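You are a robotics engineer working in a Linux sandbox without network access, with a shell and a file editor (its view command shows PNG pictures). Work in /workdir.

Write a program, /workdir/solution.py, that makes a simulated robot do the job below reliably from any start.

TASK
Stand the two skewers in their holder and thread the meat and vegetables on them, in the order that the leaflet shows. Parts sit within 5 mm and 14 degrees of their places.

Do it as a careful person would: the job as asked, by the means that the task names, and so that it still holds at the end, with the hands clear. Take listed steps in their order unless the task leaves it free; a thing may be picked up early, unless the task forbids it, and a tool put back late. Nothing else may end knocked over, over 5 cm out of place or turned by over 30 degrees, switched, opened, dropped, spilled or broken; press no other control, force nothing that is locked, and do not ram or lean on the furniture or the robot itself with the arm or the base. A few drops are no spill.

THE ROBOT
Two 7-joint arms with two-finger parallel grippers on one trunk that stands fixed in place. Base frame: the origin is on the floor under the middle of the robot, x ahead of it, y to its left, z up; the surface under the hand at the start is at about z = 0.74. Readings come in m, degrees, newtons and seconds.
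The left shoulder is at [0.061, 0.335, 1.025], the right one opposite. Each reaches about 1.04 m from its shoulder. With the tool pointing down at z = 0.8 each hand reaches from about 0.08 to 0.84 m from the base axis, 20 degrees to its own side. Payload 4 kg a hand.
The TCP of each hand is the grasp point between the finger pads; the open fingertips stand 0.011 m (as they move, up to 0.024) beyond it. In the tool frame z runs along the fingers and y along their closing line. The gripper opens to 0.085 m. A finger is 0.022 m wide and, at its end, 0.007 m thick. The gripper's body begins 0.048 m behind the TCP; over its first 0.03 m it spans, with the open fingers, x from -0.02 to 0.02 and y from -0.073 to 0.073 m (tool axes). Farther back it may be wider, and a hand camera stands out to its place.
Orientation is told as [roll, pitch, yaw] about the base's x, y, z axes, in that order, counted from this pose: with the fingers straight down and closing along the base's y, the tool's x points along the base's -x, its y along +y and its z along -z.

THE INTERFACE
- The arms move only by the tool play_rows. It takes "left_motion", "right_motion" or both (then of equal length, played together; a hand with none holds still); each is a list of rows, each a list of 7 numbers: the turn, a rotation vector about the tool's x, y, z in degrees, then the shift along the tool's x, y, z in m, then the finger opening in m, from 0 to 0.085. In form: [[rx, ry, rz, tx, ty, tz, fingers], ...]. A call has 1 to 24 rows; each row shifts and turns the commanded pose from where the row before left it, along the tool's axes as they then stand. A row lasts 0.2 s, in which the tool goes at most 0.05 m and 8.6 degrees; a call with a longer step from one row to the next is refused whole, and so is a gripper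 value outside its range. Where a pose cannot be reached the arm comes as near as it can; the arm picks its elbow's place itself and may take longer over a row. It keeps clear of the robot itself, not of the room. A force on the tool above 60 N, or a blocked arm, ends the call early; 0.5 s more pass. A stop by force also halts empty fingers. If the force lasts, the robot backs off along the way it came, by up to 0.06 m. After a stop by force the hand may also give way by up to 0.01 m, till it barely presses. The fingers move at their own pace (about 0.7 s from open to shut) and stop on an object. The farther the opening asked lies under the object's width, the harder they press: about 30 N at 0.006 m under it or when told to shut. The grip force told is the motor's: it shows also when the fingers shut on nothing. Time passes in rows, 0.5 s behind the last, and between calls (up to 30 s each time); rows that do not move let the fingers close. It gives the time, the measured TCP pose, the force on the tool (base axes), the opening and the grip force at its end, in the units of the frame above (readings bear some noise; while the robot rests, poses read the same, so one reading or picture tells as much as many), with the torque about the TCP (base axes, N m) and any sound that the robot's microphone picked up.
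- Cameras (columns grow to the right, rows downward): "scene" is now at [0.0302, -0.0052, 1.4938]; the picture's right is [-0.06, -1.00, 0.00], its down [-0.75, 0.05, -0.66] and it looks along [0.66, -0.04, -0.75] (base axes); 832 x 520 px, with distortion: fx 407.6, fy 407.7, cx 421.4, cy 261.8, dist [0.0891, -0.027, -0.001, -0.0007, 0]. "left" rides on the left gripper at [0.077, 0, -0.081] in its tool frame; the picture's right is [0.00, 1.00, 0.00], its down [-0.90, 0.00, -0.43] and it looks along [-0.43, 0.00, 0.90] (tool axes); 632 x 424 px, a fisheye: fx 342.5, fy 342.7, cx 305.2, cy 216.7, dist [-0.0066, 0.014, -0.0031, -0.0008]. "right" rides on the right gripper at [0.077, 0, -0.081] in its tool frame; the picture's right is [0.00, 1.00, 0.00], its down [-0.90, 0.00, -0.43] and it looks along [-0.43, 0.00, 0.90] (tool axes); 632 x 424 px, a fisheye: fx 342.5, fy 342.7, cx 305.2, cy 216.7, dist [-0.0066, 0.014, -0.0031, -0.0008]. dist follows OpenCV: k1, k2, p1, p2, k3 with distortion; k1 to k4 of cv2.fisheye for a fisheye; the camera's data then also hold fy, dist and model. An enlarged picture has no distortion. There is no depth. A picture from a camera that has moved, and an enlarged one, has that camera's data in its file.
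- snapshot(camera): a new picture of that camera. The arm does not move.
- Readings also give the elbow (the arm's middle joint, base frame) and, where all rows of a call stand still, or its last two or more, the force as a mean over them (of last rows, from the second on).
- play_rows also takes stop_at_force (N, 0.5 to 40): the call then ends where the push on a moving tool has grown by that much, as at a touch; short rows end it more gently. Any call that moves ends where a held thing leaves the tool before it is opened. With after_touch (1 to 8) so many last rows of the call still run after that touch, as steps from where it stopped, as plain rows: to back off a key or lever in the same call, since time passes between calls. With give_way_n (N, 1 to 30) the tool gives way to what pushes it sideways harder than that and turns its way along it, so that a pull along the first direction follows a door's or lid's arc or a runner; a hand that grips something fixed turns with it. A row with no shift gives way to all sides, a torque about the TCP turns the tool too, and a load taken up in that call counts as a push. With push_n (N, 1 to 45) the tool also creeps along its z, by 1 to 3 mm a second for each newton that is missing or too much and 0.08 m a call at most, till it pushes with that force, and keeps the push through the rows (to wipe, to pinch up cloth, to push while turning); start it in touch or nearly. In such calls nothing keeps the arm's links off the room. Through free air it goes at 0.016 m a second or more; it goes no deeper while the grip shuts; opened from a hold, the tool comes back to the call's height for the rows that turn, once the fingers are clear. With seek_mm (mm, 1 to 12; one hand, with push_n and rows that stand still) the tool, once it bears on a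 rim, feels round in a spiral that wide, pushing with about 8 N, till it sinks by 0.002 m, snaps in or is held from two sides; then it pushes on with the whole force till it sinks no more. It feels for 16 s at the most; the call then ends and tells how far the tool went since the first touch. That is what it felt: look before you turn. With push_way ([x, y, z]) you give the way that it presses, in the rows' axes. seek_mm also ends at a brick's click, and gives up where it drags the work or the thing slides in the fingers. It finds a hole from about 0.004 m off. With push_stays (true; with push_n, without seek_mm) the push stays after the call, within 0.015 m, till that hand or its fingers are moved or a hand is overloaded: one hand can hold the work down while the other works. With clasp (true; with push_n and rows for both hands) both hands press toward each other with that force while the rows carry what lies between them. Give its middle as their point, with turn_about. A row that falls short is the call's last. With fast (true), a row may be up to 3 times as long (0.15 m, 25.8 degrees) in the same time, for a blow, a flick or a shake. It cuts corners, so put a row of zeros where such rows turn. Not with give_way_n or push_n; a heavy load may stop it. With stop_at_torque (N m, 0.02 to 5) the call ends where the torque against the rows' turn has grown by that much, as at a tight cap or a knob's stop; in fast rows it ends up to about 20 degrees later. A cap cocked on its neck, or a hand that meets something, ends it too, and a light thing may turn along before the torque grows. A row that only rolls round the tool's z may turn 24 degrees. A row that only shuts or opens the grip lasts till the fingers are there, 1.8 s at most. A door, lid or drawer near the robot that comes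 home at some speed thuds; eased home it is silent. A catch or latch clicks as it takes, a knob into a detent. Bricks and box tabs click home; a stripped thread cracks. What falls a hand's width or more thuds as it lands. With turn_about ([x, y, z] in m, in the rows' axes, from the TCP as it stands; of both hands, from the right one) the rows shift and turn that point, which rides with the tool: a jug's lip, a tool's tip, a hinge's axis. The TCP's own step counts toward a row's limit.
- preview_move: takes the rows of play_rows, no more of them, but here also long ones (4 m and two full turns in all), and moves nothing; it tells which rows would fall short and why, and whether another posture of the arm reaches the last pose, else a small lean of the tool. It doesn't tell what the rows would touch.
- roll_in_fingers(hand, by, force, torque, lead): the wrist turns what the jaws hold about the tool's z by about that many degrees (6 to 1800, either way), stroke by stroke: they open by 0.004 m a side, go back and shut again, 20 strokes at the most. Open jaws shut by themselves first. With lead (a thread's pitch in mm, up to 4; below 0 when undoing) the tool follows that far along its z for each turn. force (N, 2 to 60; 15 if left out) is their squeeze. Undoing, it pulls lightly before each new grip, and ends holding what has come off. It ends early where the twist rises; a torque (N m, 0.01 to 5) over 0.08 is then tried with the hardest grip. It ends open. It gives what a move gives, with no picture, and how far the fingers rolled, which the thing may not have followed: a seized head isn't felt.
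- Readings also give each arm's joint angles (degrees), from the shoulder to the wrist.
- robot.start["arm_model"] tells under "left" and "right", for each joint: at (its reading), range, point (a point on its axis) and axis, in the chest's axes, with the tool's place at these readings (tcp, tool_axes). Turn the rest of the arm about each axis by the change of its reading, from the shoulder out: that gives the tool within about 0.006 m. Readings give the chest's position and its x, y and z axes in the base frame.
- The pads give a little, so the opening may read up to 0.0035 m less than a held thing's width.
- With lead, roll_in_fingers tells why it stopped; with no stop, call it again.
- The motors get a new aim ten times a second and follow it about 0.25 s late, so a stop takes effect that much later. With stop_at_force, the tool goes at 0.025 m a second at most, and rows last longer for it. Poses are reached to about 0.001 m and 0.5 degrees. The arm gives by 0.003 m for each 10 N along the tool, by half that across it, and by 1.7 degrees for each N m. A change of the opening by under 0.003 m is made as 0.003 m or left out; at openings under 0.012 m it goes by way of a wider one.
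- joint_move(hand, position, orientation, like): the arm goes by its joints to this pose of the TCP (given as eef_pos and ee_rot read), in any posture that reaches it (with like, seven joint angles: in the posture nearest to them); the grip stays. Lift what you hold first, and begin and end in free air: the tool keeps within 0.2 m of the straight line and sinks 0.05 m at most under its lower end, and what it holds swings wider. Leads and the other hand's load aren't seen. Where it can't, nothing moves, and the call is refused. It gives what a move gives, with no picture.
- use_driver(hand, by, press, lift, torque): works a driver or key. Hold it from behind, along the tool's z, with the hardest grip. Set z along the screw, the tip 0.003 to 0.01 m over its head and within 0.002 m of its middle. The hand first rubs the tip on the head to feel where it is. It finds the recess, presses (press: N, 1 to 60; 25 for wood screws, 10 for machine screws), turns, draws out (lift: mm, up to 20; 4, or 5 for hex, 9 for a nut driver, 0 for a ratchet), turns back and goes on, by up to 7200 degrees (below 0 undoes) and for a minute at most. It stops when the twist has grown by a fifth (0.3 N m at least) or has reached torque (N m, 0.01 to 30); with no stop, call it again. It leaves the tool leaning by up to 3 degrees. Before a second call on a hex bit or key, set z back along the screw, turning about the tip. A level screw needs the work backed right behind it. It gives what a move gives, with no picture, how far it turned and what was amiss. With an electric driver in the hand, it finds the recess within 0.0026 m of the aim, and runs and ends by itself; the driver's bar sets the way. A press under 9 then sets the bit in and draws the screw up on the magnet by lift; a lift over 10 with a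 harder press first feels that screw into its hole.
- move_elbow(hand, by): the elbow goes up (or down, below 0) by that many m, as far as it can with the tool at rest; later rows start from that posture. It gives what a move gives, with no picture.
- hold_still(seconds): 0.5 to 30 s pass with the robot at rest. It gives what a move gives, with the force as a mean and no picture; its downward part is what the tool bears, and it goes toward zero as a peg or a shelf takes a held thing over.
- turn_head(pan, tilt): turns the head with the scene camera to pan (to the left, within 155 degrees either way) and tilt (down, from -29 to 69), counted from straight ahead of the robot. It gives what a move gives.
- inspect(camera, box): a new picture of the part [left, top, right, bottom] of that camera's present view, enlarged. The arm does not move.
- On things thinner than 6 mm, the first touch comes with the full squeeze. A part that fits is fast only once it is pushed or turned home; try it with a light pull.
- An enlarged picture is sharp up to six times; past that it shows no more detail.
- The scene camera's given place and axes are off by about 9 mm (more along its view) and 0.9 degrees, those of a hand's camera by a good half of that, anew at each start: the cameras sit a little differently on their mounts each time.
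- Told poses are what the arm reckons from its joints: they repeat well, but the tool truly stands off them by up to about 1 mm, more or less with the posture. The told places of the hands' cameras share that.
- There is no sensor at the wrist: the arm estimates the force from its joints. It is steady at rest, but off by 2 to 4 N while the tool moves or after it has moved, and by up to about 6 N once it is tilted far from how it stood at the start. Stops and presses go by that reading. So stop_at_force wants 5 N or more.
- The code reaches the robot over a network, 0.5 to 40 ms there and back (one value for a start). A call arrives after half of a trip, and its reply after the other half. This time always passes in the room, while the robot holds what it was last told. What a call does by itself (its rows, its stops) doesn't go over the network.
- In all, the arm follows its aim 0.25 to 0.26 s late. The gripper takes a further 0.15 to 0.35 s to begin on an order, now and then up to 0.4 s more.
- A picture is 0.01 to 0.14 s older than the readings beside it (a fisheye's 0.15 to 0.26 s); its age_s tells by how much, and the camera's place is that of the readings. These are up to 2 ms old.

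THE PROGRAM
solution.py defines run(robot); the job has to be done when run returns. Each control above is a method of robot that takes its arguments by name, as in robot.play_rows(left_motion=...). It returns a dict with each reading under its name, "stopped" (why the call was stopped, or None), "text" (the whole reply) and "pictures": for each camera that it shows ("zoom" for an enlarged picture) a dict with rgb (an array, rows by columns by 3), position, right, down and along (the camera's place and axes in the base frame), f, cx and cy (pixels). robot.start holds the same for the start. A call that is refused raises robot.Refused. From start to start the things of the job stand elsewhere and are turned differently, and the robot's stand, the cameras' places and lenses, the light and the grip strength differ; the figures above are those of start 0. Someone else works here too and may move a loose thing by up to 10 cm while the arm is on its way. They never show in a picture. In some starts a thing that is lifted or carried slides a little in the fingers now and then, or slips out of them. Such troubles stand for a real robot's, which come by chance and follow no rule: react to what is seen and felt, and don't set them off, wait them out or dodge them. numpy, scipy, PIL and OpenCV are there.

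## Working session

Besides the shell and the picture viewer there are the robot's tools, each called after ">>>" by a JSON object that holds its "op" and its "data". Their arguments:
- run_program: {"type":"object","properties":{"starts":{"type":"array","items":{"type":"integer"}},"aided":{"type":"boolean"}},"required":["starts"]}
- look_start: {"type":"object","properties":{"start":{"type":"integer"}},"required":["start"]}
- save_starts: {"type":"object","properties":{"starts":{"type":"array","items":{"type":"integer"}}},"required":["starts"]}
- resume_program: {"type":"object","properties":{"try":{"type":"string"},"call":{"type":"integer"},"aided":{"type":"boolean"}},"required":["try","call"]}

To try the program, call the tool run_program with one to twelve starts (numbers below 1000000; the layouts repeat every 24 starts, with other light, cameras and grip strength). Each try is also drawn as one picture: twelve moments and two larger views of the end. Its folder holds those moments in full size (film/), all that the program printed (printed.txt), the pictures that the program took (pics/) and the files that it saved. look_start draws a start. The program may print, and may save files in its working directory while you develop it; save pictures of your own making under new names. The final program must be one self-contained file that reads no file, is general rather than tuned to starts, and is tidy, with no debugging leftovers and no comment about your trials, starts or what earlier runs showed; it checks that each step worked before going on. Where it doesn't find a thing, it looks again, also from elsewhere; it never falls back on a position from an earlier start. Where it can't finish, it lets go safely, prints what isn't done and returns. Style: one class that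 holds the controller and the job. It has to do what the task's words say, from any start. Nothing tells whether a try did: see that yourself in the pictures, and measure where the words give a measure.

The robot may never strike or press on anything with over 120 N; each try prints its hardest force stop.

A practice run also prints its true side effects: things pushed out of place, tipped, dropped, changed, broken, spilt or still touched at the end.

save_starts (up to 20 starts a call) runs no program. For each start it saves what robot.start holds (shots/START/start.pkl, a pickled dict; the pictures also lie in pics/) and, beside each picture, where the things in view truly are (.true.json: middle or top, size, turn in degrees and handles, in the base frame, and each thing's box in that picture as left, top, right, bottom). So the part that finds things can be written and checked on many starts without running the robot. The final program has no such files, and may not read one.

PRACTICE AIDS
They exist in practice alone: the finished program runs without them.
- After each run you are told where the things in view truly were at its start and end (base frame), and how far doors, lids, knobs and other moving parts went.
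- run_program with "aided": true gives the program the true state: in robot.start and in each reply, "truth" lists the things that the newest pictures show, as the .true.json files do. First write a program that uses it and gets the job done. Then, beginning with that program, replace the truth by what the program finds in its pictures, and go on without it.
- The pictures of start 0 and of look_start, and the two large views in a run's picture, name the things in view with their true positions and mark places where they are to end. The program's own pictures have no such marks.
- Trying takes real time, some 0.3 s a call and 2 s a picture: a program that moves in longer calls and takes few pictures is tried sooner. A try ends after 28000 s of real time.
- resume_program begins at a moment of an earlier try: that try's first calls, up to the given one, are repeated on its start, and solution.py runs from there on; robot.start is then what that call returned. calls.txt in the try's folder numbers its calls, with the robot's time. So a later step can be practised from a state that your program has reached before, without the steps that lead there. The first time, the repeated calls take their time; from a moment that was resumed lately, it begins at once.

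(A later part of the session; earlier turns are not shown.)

```bash
cd /workdir && sed -n 420,960p src/core.py
```

```text
                yield [start, at(goal, z), goal]
            if z > start[2]:
                yield [start, at(start, z), goal]
            if z > max(start[2], goal[2]):
                yield [start, at(start, z), at(goal, z), goal]
        random = np.random.default_rng(0)
        for count in range(detours):
            z = (.9, 1.03)[count % 2]
            via = at((start + goal) / 2, z) + random.normal(0, (.04, .06, .01, 30, 0, 0))
            via[[0, 5]] = min(via[0], .64), random.uniform(0, 65)
            yield [start, at(start, z), via, at(goal, z), goal] if count % 4 > 1 else [start, via, goal]

    def route(self, hand, goal, body, then=(), after=None, detours=4):
        """A free way to a pose from which the arm can go on through some further poses, or None.
        It starts where the arm is, or else where another route ends."""
        start, joints = (after.end, after.joints) if after else (self.pose(hand), self.joints(hand))
        heights = self.heights(after and after.taken)
        least = min(.01, clearance(heights, start, body) - .001)
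        for way in self.ways(hand, start, goal, detours) if clearance(heights, goal, body) > .01 else ():
            if any(clearance(heights, pose, body) < (least if np.linalg.norm((pose - start)[:3]) < .07 else .01)
                   for pose in subdivide(way, .015, 5)):
                continue
            for raising in (False, True):
                poses, further = (subdivide(part, .3, 40) if raising else part for part in (way, [goal, *then]))
                reached = self.rehearse(hand, joints, poses + further[1:], raising)
                if reached is not None:
                    return SimpleNamespace(way=poses[1:], raising=raising, joints=reached, end=further[-1], taken=None)
        return None

    def move(self, hand, way, touch=None, step=.045):
        """Plays a way. With a touch force it ends at a touch, and tells whether it did."""
        poses = subdivide([self.pose(hand), *way], step, 7.5)
        opening = self.opening[hand]
        rows = [[*Rotation.from_matrix(axes(a).T @ axes(b)).as_rotvec(degrees=True),
                 *((b - a)[:3] @ axes(a)), opening] for a, b in zip(poses, poses[1:])]
        rows += [[0, 0, 0, 0, 0, 0, opening]] * 2
        for first in range(0, len(rows), 24):
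            self.play(hand, rows[first:first + 24], **({'stop_at_force': touch} if touch else {}))
            self.yaw[hand] = poses[min(first + 12, len(poses) - 1)][3]
            self.yaw[hand] = self.pose(hand)[3]
            if hand in self.held and not self.holding(hand):
                del self.held[hand]
                raise RuntimeError('what the %s hand carried slipped out' % hand)
            if self.now['stopped'] and touch:
                return True
            if self.now['stopped'] or 'out of reach' in self.now['text']:
                raise RuntimeError('the %s arm fell short: %s' % (hand, self.now['stopped'] or 'out of reach'))
        return False

    def play(self, hand, rows, **options):
        self.now = self.robot.play_rows(**{hand + '_motion': np.array(rows, float).tolist()}, **options)

    def settle(self, hand, goal):
        for _ in range(3):
            error = goal - self.pose(hand)
            if np.abs(error[:2]).max() < .00035 and abs(error[2]) < .001 and np.abs(error[3:]).max() < .6:
                break
            self.move(hand, [goal])

    def body(self, hand, opening=None):
        points = gripper(self.opening[hand] if opening is None else opening)
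        return np.vstack([points, self.held[hand].points]) if hand in self.held else points

    def go(self, hand, goal, opening=None, then=()):
        """Sets the fingers, if an opening is given, and goes to a pose by a free way."""
        if opening is not None and abs(opening - self.opening[hand]) > .0005:
            self.fingers(hand, opening)
        route = self.route(hand, goal, self.body(hand), then, detours=40)
        if not route:
            raise RuntimeError('the %s arm has no free way' % hand)
        if route.raising:
            for pose in route.way:
                self.raise_elbow(hand)
                self.move(hand, [pose])
            self.raise_elbow(hand)
        else:
            self.move(hand, route.way)

    def raise_elbow(self, hand):
        pose = self.pose(hand)
        top = self.top_elbow(hand, pose[:3] - WRIST * axes(pose)[:, 2])
        elbow = np.array(self.now[hand + '_elbow'])
        if np.linalg.norm(top - elbow) > ELBOW_PLAY:
            self.now = self.robot.move_elbow(hand=hand, by=float(top[2] - elbow[2]))

    def parking(self, hand):
        """A pose high up on the hand's own side, out of the scene camera's sight of the table."""
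        y = .32 * SIDE[hand] if self.holder is None else self.holder[1] + .43 * SIDE[hand]
        return np.array([.67, y, 1.05, 180, 0, 22])

    def park(self, hand):
        goal = self.parking(hand)
        if np.linalg.norm((self.pose(hand) - goal)[:3]) < .01:
            return
        route = self.route(hand, goal, self.body(hand))
        if not route or route.joints[5] < 0 or abs(route.joints[4]) > 85:
            self.untwist(hand)
        self.go(hand, goal)
        self.raise_elbow(hand)
        self.parked[hand] = self.joints(hand)

    def untwist(self, hand):
        """Straightens the wrist high over the table, where its joints can turn back with the tool at rest."""
        tcp, tool_axes = self.kinematics(hand, STRAIGHT)[:2]
        for turn in (0, -45, 45, -90, 90, -135, 135):
            goal = make_pose(tcp, tool_axes @ spin(UP, turn), 180)
            if self.route(hand, goal, self.body(hand), detours=12):
                self.go(hand, goal)
                self.raise_elbow(hand)
                orientation = Rotation.from_matrix(tool_axes @ DOWN_AXES).as_euler('xyz', degrees=True)
                self.now = self.robot.joint_move(hand=hand, position=tcp.tolist(), orientation=orientation.tolist(),
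                                                 like=STRAIGHT.tolist())
                self.yaw[hand] = 180
                return

    def fingers(self, hand, *openings):
        self.opening[hand] = openings[-1]
        for opening in openings:
            self.play(hand, [[0, 0, 0, 0, 0, 0, opening]])

    def holding(self, hand):
        return self.now[hand + '_grip_force'] > 1.2 and self.now[hand + '_grip_width'] > .0013

    # ---- Cameras -------------------------------------------------------------------------------

    def carrier(self, camera):
        """Place and axes of what a camera rides on."""
        if camera == 'scene':
            told = self.lenses[camera]
            turned = Rotation.from_matrix(np.transpose([told['right'], told['down'], told['along']]))
            return np.array(told['position']), turned.as_matrix()
        pose = self.pose(camera)
        return pose[:3], axes(pose)

    def lens(self, camera, picture):
        view = SimpleNamespace(
            camera=camera, rgb=picture['rgb'], carrier=self.carrier(camera), classes=None,
            model=picture.get('model'), dist=np.array(picture.get('dist', ())),
            focal=np.array([picture['f'], picture.get('fy', picture['f'])]),
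            centre=np.array([picture['cx'], picture['cy']]))
        self.mount(view)
        return view

    def mount(self, view):
        (place, turned), (offset, leaning) = view.carrier, self.mounts[view.camera]
        view.place, view.axes = place + turned @ offset, turned @ leaning

    def snapshot(self, camera):
        picture = self.robot.snapshot(camera=camera)['pictures'][camera]
        self.lenses[camera] = picture
        return self.lens(camera, picture)

    def zoom(self, camera, points, margin):
        """An enlarged picture of some points and what lies within a margin of them."""
        whole = self.lens(camera, self.lenses[camera])
        around = np.atleast_2d(points)[:, None] + margin * np.vstack([whole.axes.T[:2], -whole.axes.T[:2]])
        pixels = project(whole, around.reshape(-1, 3))
        size = whole.rgb.shape[1::-1]
        low, high = np.clip(pixels.min(0), 0, size), np.clip(pixels.max(0), 0, size)
        if (high - low).min() < 12:
            raise RuntimeError('a place is out of the %s camera\'s sight' % camera)
        box = [int(value) for value in (*low, *high)]
        return self.lens(camera, self.robot.inspect(camera=camera, box=box)['pictures']['zoom'])

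    def classes(self, view):
        if view.classes is None:
            view.classes = classify(view.rgb, self.whites[view.camera])
        return view.classes

    def share(self, view, points, *colours):
        """The share of some points at which a view shows one of some colours."""
        return coloured(sample(view, self.classes(view), points[None], False), *colours).mean()

    def plan_view(self, views, z):
        """The colours that the views show on the map's cells, taken to lie at a height."""
        chart = np.full(MAP.shape[:2], UNSEEN, np.uint8)
        for view in views:
            seen = sample(view, self.classes(view), lifted(MAP, z), False, UNSEEN)
            chart = np.where(chart == UNSEEN, seen, chart)
        return chart

    def balance(self, views, bare):
        """Takes a camera's white from cells where the table is mostly bare."""
        rgb = np.vstack([sample(view, view.rgb, lifted(MAP, TABLE))[bare] for view in views])
        self.whites[views[0].camera] = np.median(chroma(rgb[rgb.max(1) > 70]), 0) + WHITE_FROM_TABLE

    def calibrate(self, views):
        """Fits the three cameras' mounts so that their rays to the same marks meet."""
        grid = lattice(self.holder[:2] - (.25, .34), self.holder[:2] + (.14, .34), .0006)
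        grid = lifted(grid.reshape(-1, len(np.unique(grid[:, 0])), 2), BOARD)
        marks = []
        for view in views:
            flat = sample(view, view.rgb, grid)
            lit = cv2.erode((flat.max(2) > 45).astype(np.uint8), disc(4))
            keys, looks = cv2.SIFT_create(2500, contrastThreshold=.01).detectAndCompute(
                cv2.cvtColor(flat, cv2.COLOR_RGB2GRAY), lit)
            small = [key.size < 12 for key in keys]
            spots = np.float32([key.pt for key in keys])[small]
            points = grid[0, 0] + np.outer(spots[:, 0], grid[0, 1] - grid[0, 0]) \
                + np.outer(spots[:, 1], grid[1, 0] - grid[0, 0])
            marks.append((points, looks[small], (points - view.place) @ view.axes))
        pairs = []
        for i, j in product(range(len(views)), repeat=2):
            if i < j and views[i].camera != 'scene':
                for best, second in cv2.BFMatcher().knnMatch(marks[i][1], marks[j][1], k=2):
                    a, b = marks[i][0][best.queryIdx], marks[j][0][best.trainIdx]
                    if (best.distance < .75 * second.distance and np.linalg.norm(a - b) < .04
                            and angle(a - views[i].place, b - views[j].place) > 9):
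                        pairs.append((i, j, unit(marks[i][2][best.queryIdx]), unit(marks[j][2][best.trainIdx])))
        if len(pairs) < 300:
            raise RuntimeError('too few marks to calibrate the cameras')
        first, second, rays, other_rays = map(np.array, zip(*pairs))
        nominal = dict(self.mounts)

        def misses(changes):
            for (camera, (offset, leaning)), change in zip(nominal.items(), changes.reshape(3, 6)):
                self.mounts[camera] = offset + change[:3] / 1000, leaning @ spin(change[3:], 1)
            for view in views:
                self.mount(view)
            place, turned = np.array([v.place for v in views]), np.array([v.axes for v in views])
            a, b = np.einsum('nij,nj->ni', turned[first], rays), np.einsum('nij,nj->ni', turned[second], other_rays)
            base = place[second] - place[first]
            lever = np.sqrt((np.cross(base, a) ** 2 + np.cross(base, b) ** 2).sum(1))
            pixels = 340 * (base * np.cross(a, b)).sum(1) / lever
            return np.r_[pixels, changes * np.tile(np.repeat([.02, .2], 3), 3)]

        changes = np.zeros(18)
        for scale in (3, .4):
            changes = least_squares(misses, changes, loss='cauchy', f_scale=scale).x
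        if np.median(np.abs(misses(changes))) > 1:
            self.mounts = nominal
            raise RuntimeError('the cameras\' pictures do not agree')

    # ---- The table -----------------------------------------------------------------------------

    def on_holder(self, points):
        """Places given in the holder's frame, whose y runs from the right socket to the left one."""
        return np.asarray(points) @ spin(UP, self.holder[2])[:2, :2].T + self.holder[:2]

    def holder_area(self, low, high):
        return footprint(self.on_holder(list(product(*zip(low, high)))))

    def find_holder(self, views):
        """Matches the plate and its two labels; gives the holder's x, y and yaw."""
        chart = self.plan_view(views, PLATE)
        layers = [coloured(chart, 'plain'), coloured(chart, 'lamb'), coloured(chart, 'yellow', 'chicken')]
        offsets = np.stack(np.meshgrid(*[np.arange(-70, 71) * CELL] * 2, indexing='ij'), -1)
        best = (0,)
        for yaw in range(-24, 25, 3):
            x, y = np.moveaxis(offsets @ spin(UP, yaw)[:2, :2], -1, 0)
            plate = (np.abs(x) < .04) & (np.abs(y) < .11)
            border = (np.abs(x) < .055) & (np.abs(y) < .125) & ~plate
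            labels = [(np.abs(x + .026) < .01) & (np.abs(y - side * SOCKET_OFFSET) < .03) for side in (1, -1)]
            shapes = [plate / plate.sum() - border / border.sum()] + [.5 * l / l.sum() for l in labels]
            score = sum(fftconvolve(layer, shape[::-1, ::-1], 'same') for layer, shape in zip(layers, shapes))
            if score.max() > best[0]:
                best = (score.max(), *MAP.reshape(-1, 2)[score.argmax()], yaw)
        if best[0] < .7:
            raise RuntimeError('the holder is not to be seen')
        return np.array(best[1:])

    def find_socket(self, views, guess):
        """Finds a socket's middle by the circles of its bore and its rim."""
        step = .0002
        offsets = np.stack(np.meshgrid(*[np.arange(-120, 121) * step] * 2, indexing='ij'), -1)
        around = (offsets[..., 0] + 1j * offsets[..., 1])[55:-55, 55:-55]
        score = 0
        for z, radius in ((RIM - .003, .0077), (RIM, .0113)):
            edges = 0
            for view in views:
                grey = sample(view, view.rgb, lifted(guess + offsets, z)).mean(2, dtype=np.float32)
                along_x, along_y = np.gradient(cv2.GaussianBlur(np.log(grey + 8), (0, 0), 1))
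                slope = (along_x + 1j * along_y) * (cv2.erode(grey, disc(4)) > 0)
                edges = edges + slope ** 2 / (np.abs(slope) ** 1.5 + 1e-4)
            ring = np.exp(-((np.abs(around) - radius) / .00025) ** 2 - 2j * np.angle(around))
            score = score + fftconvolve(edges, ring / np.abs(ring).sum(), 'valid').real
        if score.max() < 3 * score.std():
            raise RuntimeError('a socket is not to be seen')
< truncated lines 279-284 >
..., y + .58, TABLE), 1) for y in self.holder[1] + np.array([0, -.58])]
        return [self.zoom('scene', corners, .015) for corners in halves]

    def prepare(self):
        """Finds the holder, then looks at it from many sides to calibrate the cameras."""
        for hand in SIDE:
            self.raise_elbow(hand)
        for hand in SIDE:
            self.park(hand)
        view = self.snapshot('scene')
        self.balance([view], (MAP[..., 0] > .5) & (np.abs(MAP[..., 1]) < .6))
        self.holder = self.find_holder([view])
        self.now = self.robot.turn_head(pan=float(bearing(self.holder)), tilt=48.)
        self.now = self.robot.hold_still(seconds=.5)
        self.snapshot('scene')
        scene = self.table_views()
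        self.balance(scene, (MAP[..., 0] > .5) & (np.abs(MAP[..., 1] - self.holder[1]) < .6))
        self.chart(scene)
        views = []
        for hand, side in SIDE.items():
            for x, y, z, yaw, tilt in TOUR:
                x, y = self.holder[:2] + (x, y * side) + self.random.normal(0, .01 * bool(self.failures), 2)
                goal = np.array([x, y, TABLE + z, 180 + yaw * side, 0, tilt])
                if self.route(hand, goal, self.body(hand)):
                    self.go(hand, goal)
                    views.append(self.snapshot(hand))
            self.park(hand)
        if min(sum(view.camera == hand for view in views) for hand in SIDE) < 5:
            raise RuntimeError('too few views to calibrate the cameras')
        details = [self.zoom('scene', lifted(self.on_holder((-.07, y)), TABLE), .13) for y in (.15, 0, -.15)]
        self.calibrate(views + details)
        for view in scene:
            self.mount(view)
        bare = cv2.erode(coloured(self.plan_view(scene, TABLE), 'table'), disc(8)) > 0
        for hand in SIDE:
            self.balance([view for view in views if view.camera == hand], bare & self.holder_area((-.22, -.3), (.1, .3)))
        self.holder = self.find_holder(scene)
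        sockets = {hand: self.find_socket(views, self.on_holder((0, side * SOCKET_OFFSET)))
                   for hand, side in SIDE.items()}
        line = sockets['left'] - sockets['right']
        if abs(np.linalg.norm(line) - 2 * SOCKET_OFFSET) > .003:
            raise RuntimeError('the sockets were not found at their distance')
        self.holder = np.r_[sockets['right'] + line / 2, bearing(line) - 90]
        self.sockets = sockets

    def chart(self, views):
        """Draws the heights of what stays in its place: boards, rest, holder and leaflet."""
        low, high = self.plan_view(views, TABLE), self.plan_view(views, BOARD)
        bare = opened(coloured(low, 'table'), 6)
        front = MAP[np.argmax(bare.sum(1) > .6 * bare.sum(1).max()), 0, 0]
        table = footprint(places(np.vstack(blobs(bare)[:4]))) & (MAP[..., 0] > front + .015)
        plate = self.holder_area((-.04, -.11), (.04, .11))
        free = table & ~self.holder_area((-.05, -.12), (.075, .12))
        self.ground = np.full(MAP.shape[:2], TABLE, np.float32)
        for colour in ('plain', 'blue'):
            for outline in blobs(opened(coloured(low, colour) & coloured(high, colour) & free, 7)):
                if cv2.contourArea(outline) * CELL ** 2 > .02 and places(outline)[:, 0].max() < self.holder[0] + .2:
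                    self.ground[filled(low.shape, cv2.boxPoints(cv2.minAreaRect(outline))) > 0] = BOARD
        for outline in blobs(opened(closed(coloured(low, 'rest', 'handle'), 4) & free, 8))[:1]:
            corners = places(cv2.boxPoints(cv2.minAreaRect(outline)))
            long, short = sorted((corners[1] - corners[0], corners[2] - corners[1]), key=np.linalg.norm)[::-1]
            if np.linalg.norm(long) > .15:
                self.ground[footprint(corners)] = REST
                for end in (1, -1):
                    bar = [corners.mean(0) + unit(long) * end * a + short * b for a in (.057, .084) for b in (-.5, .5)]
                    self.ground[footprint(bar)] = BARS
        self.ground[plate] = PLATE
        for side in SIDE.values():
            self.ground[footprint(self.on_holder((0, side * SOCKET_OFFSET)), .0115)] = RIM
        behind = (MAP[..., 0] > self.holder[0] + .08) & (self.ground == TABLE) & (
            np.abs(MAP[..., 1] - self.holder[1]) < .55)
        for outline in blobs(opened(coloured(low, 'plain') & behind, 7))[:1]:
            foot = places(outline)
            self.ground[footprint(np.vstack([foot, foot + (.3, 0)]), .002)] = TABLE + .275
        self.pieces, self.skewers = [], []
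        return table & (self.ground < TABLE + .1)

    def find_pieces(self, views, table):
        """Adds the loose pieces that the views show to those already known."""
        z = TABLE + .02
        chart = self.plan_view(views, z)
        eye = views[0].place

        def seen_at(points):
            return np.array([at_height(eye, point - eye, z) for point in points])

        weight = table.astype(np.float32)
        for hand in self.standing:
            weight[footprint(seen_at(lifted(np.tile(self.sockets[hand], (2, 1)), 0) + np.outer(
                [RIM, self.stack_top(hand)], UP)), .026)] = 0
        for kind in FOOD:
            mask = coloured(chart, kind) * weight
            if kind in ('lamb', 'chicken'):
                y = SOCKET_OFFSET * (1 if kind == 'lamb' else -1)
                label = self.on_holder(list(product((-.037, -.015), (y - .031, y + .031))))
                mask[footprint(seen_at(lifted(label, PLATE)))] *= .5
            while True:
                share = cv2.filter2D(mask, -1, disc(8) / np.float32(disc(8).sum()))
                if share.max() < .52:
                    break
                xy = MAP.reshape(-1, 2)[share.argmax()]
                for _ in range(3):
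                    near = mask * footprint(xy, .024)
                    xy = (MAP * near[..., None]).sum((0, 1)) / near.sum()
                mask[footprint(xy, .02) | footprint(MAP.reshape(-1, 2)[share.argmax()], .012)] = 0
                base = min(lookup(self.ground, xy), BARS)
                centre = at_height(eye, lifted(xy, z) - eye, base + FOOD[kind][0][2])
                if all(np.linalg.norm((centre - piece.centre)[:2]) > .022 for piece in self.pieces):
                    self.pieces.append(SimpleNamespace(kind=kind, centre=centre, axes=None))

    def find_skewers(self, views, table):
        """Adds the lying skewers that the views show, by their handles."""
        z = TABLE + .018
        wood = coloured(self.plan_view(views, z), 'handle', 'chicken') & table
        for piece in self.pieces:
            wood[footprint(piece.centre, .027)] = 0
        for hand in self.standing:
            top = at_height(views[0].place, lifted(self.sockets[hand], self.stack_top(hand)) - views[0].place, z)
            wood[footprint([self.sockets[hand], top[:2]], .026)] = 0
        light = np.max([sample(view, view.rgb, lifted(MAP, z)).max(2) for view in views], 0)
        for outline in blobs(opened(wood, 2)):
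            blob = filled(wood.shape, outline) > 0
            blob = opened((blob & (light > .68 * np.percentile(light[blob], 85))).astype(np.uint8), 2) > 0
            if not .0005 < blob.sum() * CELL ** 2 < .0018:
                continue
            middle = lifted(MAP[blob].mean(0), z)
            spread, directions = np.linalg.eigh(np.cov(MAP[blob].T))
            if spread[1] < 2.2 * spread[0] or any(np.linalg.norm(middle - s.middle) < .015 for s in self.skewers):
                continue
            view = max(views, key=lambda v: -np.abs(project(v, middle) / v.rgb.shape[1::-1] - .5).max())
            ways = [spin(UP, turn + flip) @ lifted(directions[:, 1], 0) for turn in range(-8, 9, 2) for flip in (0, 180)]
            strength = [stripe(view, middle + .045 * way, middle + .17 * way, (.004, .0055), .006)[0] for way in ways]
            if max(strength) > .22:
                self.skewers.append(SimpleNamespace(middle=middle, way=ways[np.argmax(strength)]))

    def survey(self, wanted):
        """Maps the table. If the wanted kind of thing isn't seen, the hands look from elsewhere."""
        def look(views):
            self.find_pieces(views, table)
            if len(self.standing) < 2:
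                self.find_skewers(views, table)
            return bool(self.skewers) if wanted == 'skewer' else any(p.kind == wanted for p in self.pieces)

        scene = self.table_views()
        table = self.chart(scene)
        if look(scene):
            return
        for (x, y, tilt), hand in product(((-.02, .17, 50), (-.14, .12, 25), (-.08, .36, 30)), SIDE):
            goal = np.array([self.holder[0] + x, self.holder[1] + y * SIDE[hand], 1, 180 - 25 * SIDE[hand], 0, tilt])
            if self.route(hand, goal, self.body(hand)):
                self.go(hand, goal, OPEN)
                view = self.snapshot(hand)
                self.park(hand)
                if look([view]):
                    return
        raise RuntimeError('no loose %s is to be seen' % wanted)

    def stack_top(self, hand):
        return PLATE + GUARD + sum(2 * FOOD[kind][0][2] for kind in self.threaded[hand])

    def heights(self, without=None, piece_radius=.022):
        """The map with the loose things and the standing skewers on it, widened by a cell."""
        heights = self.ground.copy()

        def draw(points, radius, top):
            np.maximum(heights, top, out=heights, where=footprint(points, radius))

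        for piece in self.pieces:
            if piece is not without:
                draw(piece.centre, piece_radius, piece.centre[2] + .02)
        for skewer in self.skewers:
            if skewer is not without:
                start = skewer.middle - skewer.way * HANDLE / 2
                draw([start, start + skewer.way * GUARD], .012, start[2] + .013)
                draw([start, start + skewer.way * LENGTH], .006, start[2] + .005)
        for hand in self.occupied:
            draw(self.sockets[hand], .026, TIP + .003)
        return cv2.dilate(heights, disc(1))

    # ---- A close look --------------------------------------------------------------------------

    def viewpoints(self, hand, point, offsets):
        """Takes the hand's camera to those offsets from a point that it can reach, one by one."""
        yaw = self.easy_yaw(hand, point)
        for offset in offsets:
            ahead, aside, up = offset @ spin(UP, yaw - 180)
            aimed = (np.degrees(np.arctan2(aside, up)), np.degrees(np.arctan2(-ahead, np.hypot(aside, up))) + 9)
            level = (0, np.degrees(np.arctan2(-ahead, up)) + 22)
            for distance, lean in product((1, 1.35, 1.7), (aimed, level)):
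                goal = np.r_[0, 0, 0, yaw, lean]
                goal[:3] = point + offset * distance - axes(goal) @ self.mounts[hand][0]
                if self.comfortable(hand, goal) and self.route(hand, goal, self.body(hand, OPEN)):
                    self.go(hand, goal, OPEN)
                    yield
                    break

    def silhouette(self, view, colours, points, radius, darkest=0):
        """The outline of the largest patch of some colours within a radius of some points."""
        scale = view.focal[0] / ((np.mean(points, 0) - view.place) @ view.axes[:, 2])
        around = np.asarray(points)[:, None] + radius * np.array(
            [view.axes @ spin(UP, turn)[:, 0] for turn in range(0, 360, 15)])
        within = filled(view.rgb.shape[:2], project(view, around.reshape(-1, 3)))
        mask = coloured(self.classes(view), *colours) & within
        if mask.any():
            light = view.rgb.max(2)
            mask &= light > darkest * np.percentile(light[mask > 0], 85)
        found = blobs(closed(opened(mask, .0006 * scale), .001 * scale))
        if not found or cv2.contourArea(found[0]) < .00022 * scale ** 2:
            raise RuntimeError('the %s is not where it was' % colours[0])
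        return SimpleNamespace(view=view, outline=found[0], within=within, scale=scale)

    def sight(self, view, kind, centre, radius):
        """A piece's silhouette, with the outline of its slot if that is to be seen."""
        seen = self.silhouette(view, (kind, SHADED.get(kind, kind)), [centre], radius)
        mm = seen.scale / 1000
        light = cv2.GaussianBlur(view.rgb.max(2), (0, 0), .8)
        shade = light / (cv2.medianBlur(light, 2 * min(int(5 * mm), 120) + 1) + 1.)
        through = coloured(self.classes(view), 'table', 'plain', 'blue') & (shade < .95)
        dark = ((shade < .66) | through) & cv2.erode(filled(light.shape, seen.outline), disc(.7 * mm))
        seen.slot, best = None, .6
        for outline in blobs(opened(dark, .25 * mm)):
            area = cv2.contourArea(outline) / mm ** 2
            if 4 < area < 42 and max(cv2.minAreaRect(outline)[1]) < 10 * mm:
                hull = filled(light.shape, outline) > 0
                score = min(area, 15) * (area * mm ** 2 / hull.sum()) ** 3 * (.66 - np.percentile(shade[hull], 25))
                score /= 1 + (np.linalg.norm(outline.mean(0) - project(view, centre)) / (20 * mm)) ** 4
                if score > best:
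                    seen.slot, best = outline, score
        return seen

    @staticmethod
    def fit_piece(kind, sights, centre, guesses, stiffness=0):
        """Fits a piece's middle and axes to its outlines; stiffness holds them near the guess."""
        sides = [(s.view.place, tangents(s.view, s.outline, 32, s.within)) for s in sights]
        slots = [(s.view.place, tangents(s.view, s.slot, 16)) for s in sights if s.slot is not None]
        normals = np.vstack([plane for _, plane in sides])

        def misses(change, guess):
            middle, turned = centre + change[:3] / 1000, guess @ spin(change[3:], 3)
            errors = [(gaps(sides, middle) + extent(kind, normals @ turned)) / .0006, change * stiffness]
            for place, planes in slots:
                mouth = middle + turned[:, 2] * FOOD[kind][0][2] * np.sign((place - middle) @ turned[:, 2])
                errors.append((planes @ (mouth - place) + np.abs(planes @ turned[:, :2]) @ SLOT) / .0002)
            return np.concatenate(errors)

        fits = [(least_squares(misses, np.zeros(6), args=(guess,), loss='cauchy', max_nfev=60), guess)
                for guess in guesses]
        fit, guess = min(fits, key=lambda pair: pair[0].cost)
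        turned = guess @ spin(fit.x[3:], 3)
        return centre + fit.x[:3] / 1000, turned * (1, -1, -1) if turned[2, 2] < 0 else turned

    def examine(self, piece):
        """Looks at a piece from two sides or more, till its slot shows, and fits its pose."""
        hands = sorted(SIDE, key=lambda hand: -SIDE[hand] * (piece.centre[1] - self.holder[1]))
        sights = []
        for hand in hands:
            turned = spin(UP, self.easy_yaw(hand, piece.centre) - 180 + self.random.normal(0, 20) * bool(self.failures))
            offsets = [turned @ (x, y, .17) for x, y in ((-.03, .08), (-.03, -.08), (-.13, 0), (.09, 0), (-.1, .12),
```

```bash
cd /workdir && sed -n 960,1560p src/core.py
```

```text
            offsets = [turned @ (x, y, .17) for x, y in ((-.03, .08), (-.03, -.08), (-.13, 0), (.09, 0), (-.1, .12),
                                                         (-.1, -.12), (.05, .11), (.05, -.11))]
            for _ in self.viewpoints(hand, piece.centre, offsets):
                sights.append(self.sight(self.zoom(hand, piece.centre, .04), piece.kind, piece.centre, .031))
                if len(sights) > 1 and any(seen.slot is not None for seen in sights):
                    return self.locate(piece, sights)
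            self.park(hand)
        raise RuntimeError('the slot of the %s is not to be seen' % piece.kind)

    def locate(self, piece, sights):
        depth = FOOD[piece.kind][0][2]
        centre = crossing([s.view.place for s in sights],
                          [ray(s.view, (s.outline.min(0) + s.outline.max(0)) / 2) for s in sights])
        best = max((s for s in sights if s.slot is not None), key=lambda s: cv2.contourArea(s.slot))
        line = ray(best.view, best.slot.mean(0))
        aside = best.view.place + line * ((centre - best.view.place) @ line) - centre
        hole = unit(aside - line * np.sqrt(max(depth ** 2 - aside @ aside, (depth / 5) ** 2)))
        tipped = Rotation.align_vectors([hole], [UP])[0].as_matrix()
        centre, turned = self.fit_piece(piece.kind, sights, centre, [tipped @ spin(UP, a) for a in (0, 45, 90, 135)])
        sights = [self.sight(s.view, piece.kind, centre, .023) for s in sights]
        centre, turned = self.fit_piece(piece.kind, sights, centre, [turned])
        if np.linalg.norm(centre - piece.centre) > .025:
            raise RuntimeError('the %s has moved' % piece.kind)
        self.set_pose(piece, centre, turned)

    def set_pose(self, piece, centre, turned):
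        """Notes a piece's pose; one that lies flat is put exactly on its support."""
        depth = FOOD[piece.kind][0][2]
        levels = np.unique(self.ground[footprint(centre, .012)])
        level = levels[np.abs(levels + depth - centre[2]).argmin()]
        piece.flat = angle(turned[:, 2], UP) < 7 and abs(level + depth - centre[2]) < .0045
        if piece.flat:
            centre = lifted((centre + turned[:, 2] * depth)[:2], level + depth)
            turned = spin(UP, bearing(turned[:, 0]))
        piece.centre, piece.axes = centre, turned

    # ---- Taking and putting down ---------------------------------------------------------------

    @staticmethod
    def approach(pose):
        """The steepest way up that is square to the fingers' closing line."""
        closing = axes(pose)[:, 1]
        return unit(UP - closing * closing[2])

    def hover(self, pose):
        return shifted(pose, self.approach(pose) * HOVER)

    def grasp(self, hand, piece, angles, heights, aside=0.):
        """The pose that has a piece between the pads and clears the map, or None if the arm can't
        have it. The hold is how far within the pads' edges the piece's middle then lies."""
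        pose = np.r_[piece.centre, near_turn(angles[0], self.easy_yaw(hand, piece.centre)), angles[1:]]
        tool = axes(pose)
        width = 2 * extent(piece.kind, tool[:, 1] @ piece.axes)
        pose[:3] += tool[:, 0] * aside - tool[:, 2] * (fingertip(width) - .011)
        if not self.comfortable(hand, pose):
            return None
        body, way = gripper(width + .009, width), self.approach(pose)
        for _ in range(4):
            short = .002 - clearance(heights, pose, body)
            if short < .0002:
                x, _, z = (piece.centre - pose[:3]) @ tool
                return SimpleNamespace(hand=hand, pose=pose, width=width, opening=width + .009,
                                       hold=min(fingertip(width) - z, PAD - abs(x)))
            pose[:3] += way * min(short, .02) / way[2]
        return None

    def dip(self, hand, pose, body, after=None, taken=None):
        """A route over a pose, down to it and up again, or None."""
        route = self.route(hand, self.hover(pose), body, [pose, self.hover(pose)], after)
        if route:
            route.taken = taken
        return route

    def threading_grasp(self, hand, piece, heights):
        grasps = [self.grasp(hand, piece, (bearing(piece.axes[:, 0]) + flip, 0, THREAD_TILT), heights)
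                  for flip in (0, 180)]
        grasps = [grasp for grasp in grasps if grasp and grasp.hold > .0028
                  and -140 < (grasp.pose[3] - 180) * SIDE[hand] < 50]
        return min(grasps, key=lambda grasp: abs(grasp.pose[3] - 180 + 70 * SIDE[hand]), default=None)

    def can_thread(self, piece, grasp, after=None):
        """Whether the arm can take a piece by a grasp and lead it down its skewer."""
        hand, body = grasp.hand, gripper(grasp.opening)
        route = self.dip(hand, grasp.pose, body, after, piece)
        top, seat = (self.threading_pose(hand, lifted(self.sockets[hand], z)) for z in (TIP + .05, PLATE + GUARD + .02))
        return route and self.route(hand, top, np.vstack([body, self.carried(piece, grasp.pose)]), [seat], route)

    def moving_grasps(self, hand, piece, heights):
        """Grasps after which the piece can be put down flat, the surest first. A square piece that is
        taken askew turns flat against the pads."""
        hole = piece.axes[:, 2]
        grasps = []
        for askew in (0, 15, -15, 30, -30, 45):
            turned = piece.axes @ spin(UP, askew)
            for line, sign, tilt, aside in product(turned.T[:2], (1, -1), (-25, -12, 0, 15, 30, 45, 60, 68), (0, .005, -.005)):
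                roll = np.degrees(np.arcsin(sign * line[2]))
                angles = np.array([bearing(sign * line) - 90, roll, tilt])
                x, _, z = hole @ axes(np.r_[0, 0, 0, angles])
                upright = (np.degrees(np.arctan2(x, -z)) + 68) % 180 - 68
                lean = abs(upright - np.clip(upright, -20, 65))
                grasp = self.grasp(hand, piece, angles, heights, aside) if abs(roll) < 38 and lean < 13 else None
                if grasp and grasp.hold > -.001:
                    square = piece.kind != 'tomato'
                    grasp.put_tilt = np.clip(upright, -20, 65)
                    grasp.turned = turned if square and askew != 45 else piece.axes
                    grasp.cost = (abs(tilt - 15) / 40 + abs(roll) / 20 + lean / 8 + abs(aside) / .005 + abs(askew) / 10 * square
                                  + max(0, .006 - grasp.hold) / .0012 + self.random.random() * self.failures)
                    grasps.append(grasp)
        return sorted(grasps, key=lambda grasp: grasp.cost)

    def in_the_way(self):
        """The cells that are to be kept free of pieces: round the holder and the skewers' blades."""
        area = self.holder_area((-.08, -.15), (.3, .15))
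        for skewer in self.skewers:
            area |= footprint(skewer.middle + skewer.way * (GRIP_AT - HANDLE / 2), .058)
        return area

    def stagings(self, hand, piece):
        """Free, level places and turns at which a hand could take a piece for threading."""
        heights = self.heights(piece)
        level = cv2.dilate(heights, disc(17)) == cv2.erode(heights, disc(17))
        level &= (heights <= BOARD) & (cv2.dilate(self.in_the_way().astype(np.uint8), disc(6)) == 0)
        spots = self.on_holder(lattice((-.17, -.36), (.07, .36), .02))
        best = self.on_holder((-.07, .22 * SIDE[hand]))
        spots = sorted(spots[lookup(level, spots)], key=lambda spot: np.linalg.norm(spot - best))
        for spot, turn in product(spots, (70, 45, 95, 20)):
            staged = SimpleNamespace(kind=piece.kind, axes=spin(UP, 180 - turn * SIDE[hand]),
                                     centre=lifted(spot, lookup(heights, spot) + FOOD[piece.kind][0][2]))
            margins = [self.threading_grasp(hand, SimpleNamespace(**{**vars(staged), 'centre': staged.centre + (x, y, 0)}),
                                            heights) for x, y in ((.01, .01), (.01, -.01), (-.01, .01), (-.01, -.01))]
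            if all(margins):
                staged.grasp = margins[0]
                yield staged

    def put_poses(self, grasp, piece, staged, heights):
        """The poses at which a grasped piece stands just over a staging place."""
        tool = axes(grasp.pose)
        level = axes(np.r_[0, 0, 0, 0, 0, grasp.put_tilt])
        turned = level @ tool.T @ grasp.turned
        for flip in (0, 180):
            yaw = bearing(staged.axes[:, 0]) - bearing(turned[:, 0]) + flip
            pose = np.r_[staged.centre, near_turn(yaw, self.easy_yaw(grasp.hand, staged.centre)), 0, grasp.put_tilt]
            pose[:3] -= axes(pose) @ ((piece.centre - grasp.pose[:3]) @ tool)
            pose[2] += extent(piece.kind, turned[2]) - FOOD[piece.kind][0][2] + .0012
            if self.comfortable(grasp.hand, pose):
                short = .0015 - clearance(heights, pose, gripper(grasp.opening, grasp.width))
                if short < .005:
                    yield shifted(pose, UP * max(short, 0))

    def carried(self, piece, pose):
        return (piece.centre - pose[:3]) @ axes(pose) + lattice((-.016,) * 3, (.016,) * 3, .016)

    def plan_move(self, piece, taker):
        """A grasp and a pose at which to put the piece down, so that the taker can thread it."""
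        stagings = list(self.stagings(taker, piece))
        stagings = stagings[self.random.integers(len(stagings) // 3 + 1) * bool(self.failures):]
        parked = SimpleNamespace(end=self.parking(taker), joints=self.parked[taker], taken=piece)
        verdicts = {}
        for radius in (.022, .012):
            heights = self.heights(piece, radius)
            grasps = self.moving_grasps(taker, piece, heights)[:25] + self.moving_grasps(OTHER[taker], piece, heights)[:25]
            for grasp in sorted(grasps, key=lambda grasp: grasp.cost + (grasp.hand != taker)):
                body = gripper(grasp.opening)
                route = self.dip(grasp.hand, grasp.pose, body, taken=piece)
                body = np.vstack([body, self.carried(piece, grasp.pose)])
                poses = ((index, pose) for index, staged in enumerate(stagings) if verdicts.get(index, True)
                         for pose in self.put_poses(grasp, piece, staged, heights))
                for index, pose in islice(poses, 10 if route else 0):
                    if self.dip(grasp.hand, pose, body, route):
                        staged = stagings[index]
                        verdicts[index] = self.can_thread(piece, staged.grasp, parked)
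                        if verdicts[index]:
                            return grasp, pose
        raise RuntimeError('there is no way to move the %s' % piece.kind)

    def pinch(self, hand, width):
        """Shuts the fingers bit by bit till they hold a soft piece without denting it."""
        opening = width + .0003
        self.fingers(hand, opening)
        while self.now[hand + '_grip_force'] < 3.9:
            closer = opening - np.clip((5.4 - self.now[hand + '_grip_force']) / 3000, .0005, .0017)
            if closer < width - .012:
                raise RuntimeError('the %s hand found nothing to hold' % hand)
            self.fingers(hand, opening + .0032, closer)
            opening = closer

    def take(self, piece, grasp):
        """Goes over a piece, makes sure that it is still there, goes down and pinches it."""
        hand = grasp.hand
        self.park(OTHER[hand])
        self.go(hand, self.hover(grasp.pose), grasp.opening, [grasp.pose])
        seen = self.sight(self.zoom(hand, piece.centre, .035), piece.kind, piece.centre, .028)
        centre, turned = self.fit_piece(piece.kind, [seen], piece.centre, [piece.axes], 1.2)
        line = unit(centre - seen.view.place)
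        shift = centre - piece.centre
        shift -= line * shift[2] / line[2]
        if np.linalg.norm(shift) > .005 or abs(turned[:, 0] @ piece.axes[:, 0]) < .97:
            raise RuntimeError('the %s has moved' % piece.kind)
        piece.centre, grasp.pose = piece.centre + shift, shifted(grasp.pose, shift)
        if self.move(hand, [grasp.pose], touch=9) and self.pose(hand)[2] > grasp.pose[2] + .003:
            raise RuntimeError('the fingers met something on their way to the %s' % piece.kind)
        self.pinch(hand, grasp.width)
        self.held[hand] = SimpleNamespace(home=self.pose(hand), opening=grasp.opening,
                                          points=self.carried(piece, grasp.pose))
        self.pieces = [other for other in self.pieces if other is not piece]

    def put(self, hand, pose):
        """Sets down what a hand holds and rises from it."""
        self.go(hand, self.hover(pose), then=[pose])
        for _ in range(2):
            if not self.move(hand, [pose], touch=5.5) or self.pose(hand)[2] < pose[2] + .008:
                break
        self.fingers(hand, self.held.pop(hand).opening + .003)
        self.move(hand, [self.hover(self.pose(hand))])

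    def relocate(self, piece, taker):
        grasp, pose = self.plan_move(piece, taker)
        self.take(piece, grasp)
        self.move(grasp.hand, [self.hover(grasp.pose)], step=.025)
        self.put(grasp.hand, pose)
        self.laid[piece.kind] = pose[:2]

    # ---- Standing the skewers ------------------------------------------------------------------

    @staticmethod
    def fit_handle(sights, middle, way, freedom):
        """Fits a handle's middle and direction to its sides and its butt, changing both only along
        the rows of freedom."""
        def changed(change):
            shift, turn = change.reshape(2, -1) @ freedom
            return middle + shift / 1000, unit(way + turn / 25)

        def misses(change, sides, butts):
            centre, direction = changed(change)
            errors = [change * .02, [change.reshape(2, -1)[1] @ freedom @ way]]
            for (place, rays), (_, normals) in zip(sides, butts):
                across = np.cross(rays, direction)
                errors.append((np.abs(across @ (centre - place)) / np.linalg.norm(across, axis=1) - HANDLE_RADIUS) / .0007)
                along = np.abs(normals @ direction).clip(0, 1)
                errors.append((normals @ (centre - place) + HANDLE / 2 * along + HANDLE_RADIUS * np.sqrt(1 - along ** 2)) / .0007)
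            return np.concatenate(errors)

        change = np.zeros(2 * len(freedom))
        for loss in ('soft_l1', 'cauchy'):
            centre, direction = changed(change)
            sides, butts = [], []
            for seen in sights:
                line = np.diff(project(seen.view, [centre, centre + direction * .01]), axis=0)[0]
                along = seen.outline @ line
                along = (along - along.min()) / np.ptp(along)
                pixels = seen.outline[(along > .2) & (along < .75)]
                sides.append((seen.view.place, np.array([ray(seen.view, p) for p in pixels[::len(pixels) // 40 + 1]])))
                normals = tangents(seen.view, seen.outline, 48, seen.within)
                butts.append((seen.view.place, normals[normals @ direction < -.4]))
< truncated lines 255-310 >
...if not self.comfortable(hand, pose) or clearance(heights, pose, gripper(.024, BLADE_WIDE)) < .0015:
                continue
            held_at, way = (point - pose[:3]) @ axes(pose), skewer.way @ axes(pose)
            along = held_at + np.outer(np.arange(-GRIP_AT, LENGTH - GRIP_AT, .012), way)
            points = (along[:, None] + .008 * np.vstack([np.eye(3), -np.eye(3)])).reshape(-1, 3)
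            route = self.dip(hand, pose, gripper(.024), taken=skewer)
            then = self.inserting(hand, socket, held_at, way)
            for aside in (-60, 60) if route else ():
                shown = self.hanging(socket, 180 + bearing(self.sockets[socket]) + aside, held_at, way, RIM + .025)
                if self.route(hand, shown, np.vstack([gripper(BLADE_WIDE), points]), then, route):
                    return SimpleNamespace(hand=hand, socket=socket, pose=pose, shown=shown, then=then,
                                           point=held_at, way=way, points=points)
        raise RuntimeError('there is no way to take the skewer')

    def stand(self, skewer):
        """Takes a skewer by its blade, swings it upright and lowers its handle into a socket."""
        point = self.examine_skewer(skewer)
        plan = self.plan_skewer(skewer, point)
        hand, socket = plan.hand, plan.socket
        self.park(OTHER[hand])
        self.go(hand, self.hover(plan.pose), .024, [plan.pose])
        ahead = point + skewer.way * .03
        if np.linalg.norm(self.blade_near(self.zoom(hand, ahead, .03), ahead, skewer.way) - ahead) > .004:
            raise RuntimeError('the skewer has moved')
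        if self.move(hand, [plan.pose], touch=9) and self.pose(hand)[2] > plan.pose[2] + .002:
            raise RuntimeError('the fingers met something on their way to the skewer')
        self.fingers(hand, 0)
        width = self.now[hand + '_grip_width']
        if not .0013 < width < .008:
            raise RuntimeError('the fingers did not shut on the blade')
        self.held[hand] = SimpleNamespace(home=self.pose(hand), opening=.024, points=plan.points)
        self.skewers = [other for other in self.skewers if other is not skewer]
        self.move(hand, [self.hover(plan.pose)], step=.025)

        self.go(hand, plan.shown, then=plan.then)
        point, way = self.skewer_in_hand(hand, plan.point, plan.way)
        by_edges = self.now[hand + '_grip_width'] > (BLADE_WIDE + BLADE_THIN) / 2
        over, seated = self.inserting(hand, socket, point, way, by_edges)
        self.go(hand, over, then=[seated])
        self.occupied.add(socket)
        if not self.insert(hand, seated):
            self.occupied.remove(socket)
            raise RuntimeError('the handle does not go into the socket')
        del self.held[hand]
        self.back_off(hand, .03)

    def stands(self, socket):
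        """Whether the scene camera sees a handle in a socket."""
        for hand in SIDE:
            self.park(hand)
        handle = lifted(self.sockets[socket], RIM + .008)
        view = self.zoom('scene', handle, .05)
        front = handle + unit((view.place - handle) * (1, 1, 0)) * HANDLE_RADIUS
        patch = front + lattice((0, -.003, -.003), (0, .003, .003), .001)
        return self.share(view, patch, 'handle', 'chicken', 'rest') > .6

    def skewer_in_hand(self, hand, point, way):
        """Measures with the scene camera how a hanging skewer lies in the fingers."""
        pose = self.pose(hand)
        tool = axes(pose)
        middle = pose[:3] + tool @ (point - way * (GRIP_AT - HANDLE / 2))
        ends = [middle + tool @ way * along for along in (-HANDLE / 2, HANDLE / 2)]
        seen = self.silhouette(self.zoom('scene', ends, .035), ('handle', 'chicken', 'rest'), ends, .026)
        found, direction = self.fit_handle([seen], middle, tool @ way, tool.T[::2])
        if np.linalg.norm(found - middle) < .0022 and angle(direction, tool @ way) < 3:
            return point, way
        if np.linalg.norm(found - middle) > .018 or angle(direction, tool @ way) > 18:
            raise RuntimeError('the skewer has slid too far in the fingers')
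        return (found + direction * (GRIP_AT - HANDLE / 2) - pose[:3]) @ tool, direction @ tool

    def insert(self, hand, seated):
        """Lowers a handle to the socket's floor, trying round about if it meets the rim; tells
        whether it went in."""
        for x, y in ((0, 0), (.0025, 0), (-.0025, 0), (0, .0025), (0, -.0025)):
            over = shifted(seated, (x, y, RIM - PLATE + .008))
            self.move(hand, [over])
            self.settle(hand, over)
            touched = self.move(hand, [shifted(seated, (x, y, -.004))], touch=7)
            if self.pose(hand)[2] < seated[2] + .012 or not touched:
                return True
        return False

    def back_off(self, hand, opening):
        """Opens the fingers round a standing skewer and draws them away from it."""
        self.fingers(hand, opening)
        pose = self.pose(hand)
        self.move(hand, [shifted(pose, UP * .012 - unit(axes(pose)[:, 2] * (1, 1, 0)) * .07)], step=.025)

    # ---- Threading -----------------------------------------------------------------------------

    def threading_pose(self, hand, position):
        return np.r_[position, 180 + self.holder[2] - 90 * SIDE[hand], 0, THREAD_TILT]

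    def find_blade(self, hand):
        """Measures the top of a standing blade with the hand turned as it is for threading."""
        line = [lifted(self.sockets[hand], TIP - below) for below in (.04, .014)]
        origins, directions = [], []
        for aside in (0, -.05):
            x, y = self.on_holder((aside, (SOCKET_OFFSET + .062) * SIDE[hand]))
            self.go(hand, self.threading_pose(hand, (x, y, TIP - .035)), OPEN)
            view = self.zoom(hand, line, .016)
            sideways = abs(unit((line[0] - view.place)[:2]) @ spin(UP, self.holder[2])[:2, 0])
            width = BLADE_WIDE * sideways + BLADE_THIN * np.sqrt(1 - sideways ** 2)
            strength, point = stripe(view, *line, width + np.array([-.0004, 0, .0004]), .005)
            if strength < .15:
                raise RuntimeError('the %s blade is not to be seen' % hand)
            origins.append(view.place)
            directions.append(unit(point - view.place))
        self.blades[hand] = crossing(origins, directions)[:2]
        if np.linalg.norm(self.blades[hand] - self.sockets[hand]) > .006:
            del self.blades[hand]
            raise RuntimeError('the %s blade is not over its socket' % hand)

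    def slot_in_hand(self, hand, kind, expected):
        """The middle of a held piece's slot, in the tool's frame, if it is as high as expected."""
        pose = self.pose(hand)
        mouth = pose[:3] + axes(pose) @ expected
        centre = mouth - UP * FOOD[kind][0][2]
        seen = self.sight(self.zoom(hand, centre, .028), kind, centre, .028)
        if seen.slot is None:
            raise RuntimeError('the slot of the held %s is not to be seen' % kind)
        corners = [at_height(seen.view.place, ray(seen.view, pixel), mouth[2]) for pixel in cv2.convexHull(seen.slot)[:, 0]]
        middle = cv2.minAreaRect(np.float32(corners)[:, :2] * 1000)[0]
        return (lifted(np.array(middle) / 1000, mouth[2]) - pose[:3]) @ axes(pose)

    def thread(self, piece, grasp):
        """Takes a piece from the side, lowers it over the tip and leads it down to its seat."""
        hand, kind, thickness = grasp.hand, piece.kind, 2 * FOOD[piece.kind][0][2]
        self.take(piece, grasp)
        self.laid.pop(kind, None)
        pose = self.pose(hand)
        slot = self.slot_in_hand(hand, kind, (piece.centre + UP * thickness / 2 - pose[:3]) @ axes(pose))
        self.move(hand, [self.hover(pose)], step=.025)

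        def with_bottom_at(z):
            goal = self.threading_pose(hand, lifted(self.blades[hand], z + thickness))
            return shifted(goal, -axes(goal) @ slot)

        def slide():
            return self.slot_in_hand(hand, kind, slot) - slot

        self.go(hand, with_bottom_at(TIP + .03), then=[with_bottom_at(self.stack_top(hand))])
        self.unchecked.add(hand)
        self.move(hand, [with_bottom_at(TIP + .004)])
        self.settle(hand, with_bottom_at(TIP + .004))
        if np.linalg.norm(slide()) > .0007:
            raise RuntimeError('the %s has slid in the fingers' % kind)
        for depth in (.005, .013):
            touched = self.move(hand, [with_bottom_at(TIP - depth)], touch=5.5, step=.003)
            if np.linalg.norm(slide()) > .0012 or (touched and self.pose(hand)[2] > with_bottom_at(TIP - depth)[2] + .002):
                self.move(hand, [with_bottom_at(TIP + .02)], step=.01)
                del self.blades[hand]
                raise RuntimeError('the tip missed the slot of the %s' % kind)
        seat = with_bottom_at(self.stack_top(hand) + .0015)
        try:
            for _ in range(3):
                if not self.move(hand, [seat], touch=7, step=.005) or self.pose(hand)[2] < seat[2] + .008:
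                    break
        except RuntimeError as trouble:
            print(trouble)
        self.held.pop(hand, None)
        self.back_off(hand, grasp.opening + .008)

    def seated(self, hand, kind):
        """Whether the hand's camera sees a piece of a kind on top of what is threaded."""
        top = lifted(self.sockets[hand], self.stack_top(hand) + 2 * FOOD[kind][0][2])
        if np.linalg.norm(self.pose(hand)[:3] - top) > .095 or self.failures:
            beside = self.on_holder((0, (SOCKET_OFFSET + .075) * SIDE[hand]))
            self.go(hand, self.threading_pose(hand, lifted(beside, top[2])), .06)
        patch = top + np.array([(x, y, 0) for x in (-.008, -.006, .006, .008) for y in (-.006, -.002, .002, .006)])
        return self.share(self.zoom(hand, top, .03), patch, kind) > .5

    # ---- The job -------------------------------------------------------------------------------

    def taker(self, piece):
        """The hand that is to thread a piece."""
        hands = [hand for hand in SIDE if piece.kind in RECIPE[hand]]
        return max(hands, key=lambda hand: SIDE[hand] * (piece.centre[1] - self.holder[1]))

    def advance_skewer(self):
        """Checks on a skewer just stood, or moves one piece out of the way, or stands one skewer."""
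        for socket in self.occupied - self.standing:
            if self.stands(socket):
                self.standing.add(socket)
                return
            self.occupied.remove(socket)
            raise RuntimeError('the skewer does not stand in its socket')
        self.survey('skewer')
        area = self.in_the_way()
        blocking = [piece for piece in self.pieces if lookup(area, piece.centre)]
        if blocking and self.failures % 4 < 3:
            piece = sorted(blocking, key=lambda piece: piece.centre[0])[self.failures % len(blocking)]
            self.examine(piece)
            self.relocate(piece, self.taker(piece))
        else:
            self.stand(sorted(self.skewers, key=lambda s: -s.middle[0])[self.failures % len(self.skewers)])

    def advance_piece(self, hand, kind):
        """Checks on a piece just threaded, or threads one, or lays one so that it can be threaded."""
        if hand in self.unchecked:
            seated = self.seated(hand, kind)
            self.unchecked.remove(hand)
            if not seated:
                raise RuntimeError('the %s is not on its seat' % kind)
            self.threaded[hand].append(kind)
            return
        self.survey(kind)
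        if hand not in self.blades:
            self.find_blade(hand)
            self.park(hand)
        best = self.laid.get(kind, self.on_holder((-.07, .22 * SIDE[hand])))
        pieces = sorted((p for p in self.pieces if p.kind == kind), key=lambda p: np.linalg.norm(p.centre[:2] - best))
        piece = pieces[self.failures // 3 % len(pieces)]
        self.examine(piece)
        grasp = self.threading_grasp(hand, piece, self.heights(piece)) if piece.flat else None
        if grasp and not self.can_thread(piece, grasp):
            self.park(hand)
            grasp = grasp if self.can_thread(piece, grasp) else None
        if grasp:
            self.thread(piece, grasp)
        else:
            self.failures += kind in self.laid and np.linalg.norm(piece.centre[:2] - self.laid[kind]) < .03
            self.relocate(piece, hand)

    def recover(self):
        """Puts back what a hand holds, or lets go and rises."""
        for hand in SIDE:
            try:
                if hand in self.held:
                    self.move(hand, [shifted(self.pose(hand), UP * .025)])
                    self.put(hand, shifted(self.held[hand].home, UP * .001))
                    self.unchecked.discard(hand)
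            except RuntimeError as trouble:
                print(trouble)
            if hand in self.held:
                continue
            pose = self.pose(hand)
            opening = max(self.opening[hand], min(OPEN, self.now[hand + '_grip_width'] + .008))
            if pose[2] < TIP + .04 and any(np.linalg.norm(pose[:2] - self.sockets[s]) < .025 for s in self.occupied):
                self.back_off(hand, max(opening, .05))
            elif pose[2] < TABLE + .06:
                self.fingers(hand, opening)
                self.move(hand, [self.hover(pose)])

    def persist(self, done, step, *arguments):
        """Repeats a step till something is done; tells whether it was."""
        self.failures, troubled = 0, False
        for _ in range(30):
            if done() or self.failures > 9:
                break
            try:
                if troubled:
                    self.recover()
                troubled = False
                step(*arguments)
            except (RuntimeError, self.robot.Refused) as trouble:
                print(trouble)
                self.failures += 1
                troubled = True
        return done()

    def cook(self):
        """Does the job's steps in order; gives what isn't done, or None."""
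        if not self.persist(lambda: bool(self.sockets), self.prepare):
            return 'the holder was not found, so nothing is done'
        for count in (1, 2):
            if not self.persist(lambda: len(self.standing) >= count, self.advance_skewer):
                return 'only %d of the skewers stand, and no food is threaded' % len(self.standing)
        for layer, hand in product(range(5), SIDE):
            if not self.persist(lambda: len(self.threaded[hand]) > layer, self.advance_piece, hand, RECIPE[hand][layer]):
                return 'not threaded: %s' % {h: RECIPE[h][len(self.threaded[h]):] for h in SIDE}
        return None

    def run(self):
        undone = self.cook()
        try:
            self.recover()
            for hand in SIDE:
                self.park(hand)
        except (RuntimeError, self.robot.Refused) as trouble:
            print(trouble)
        print('Not done: ' + undone if undone else 'Both skewers stand and are threaded.')


def run(robot):
    Cook(robot).run()
```

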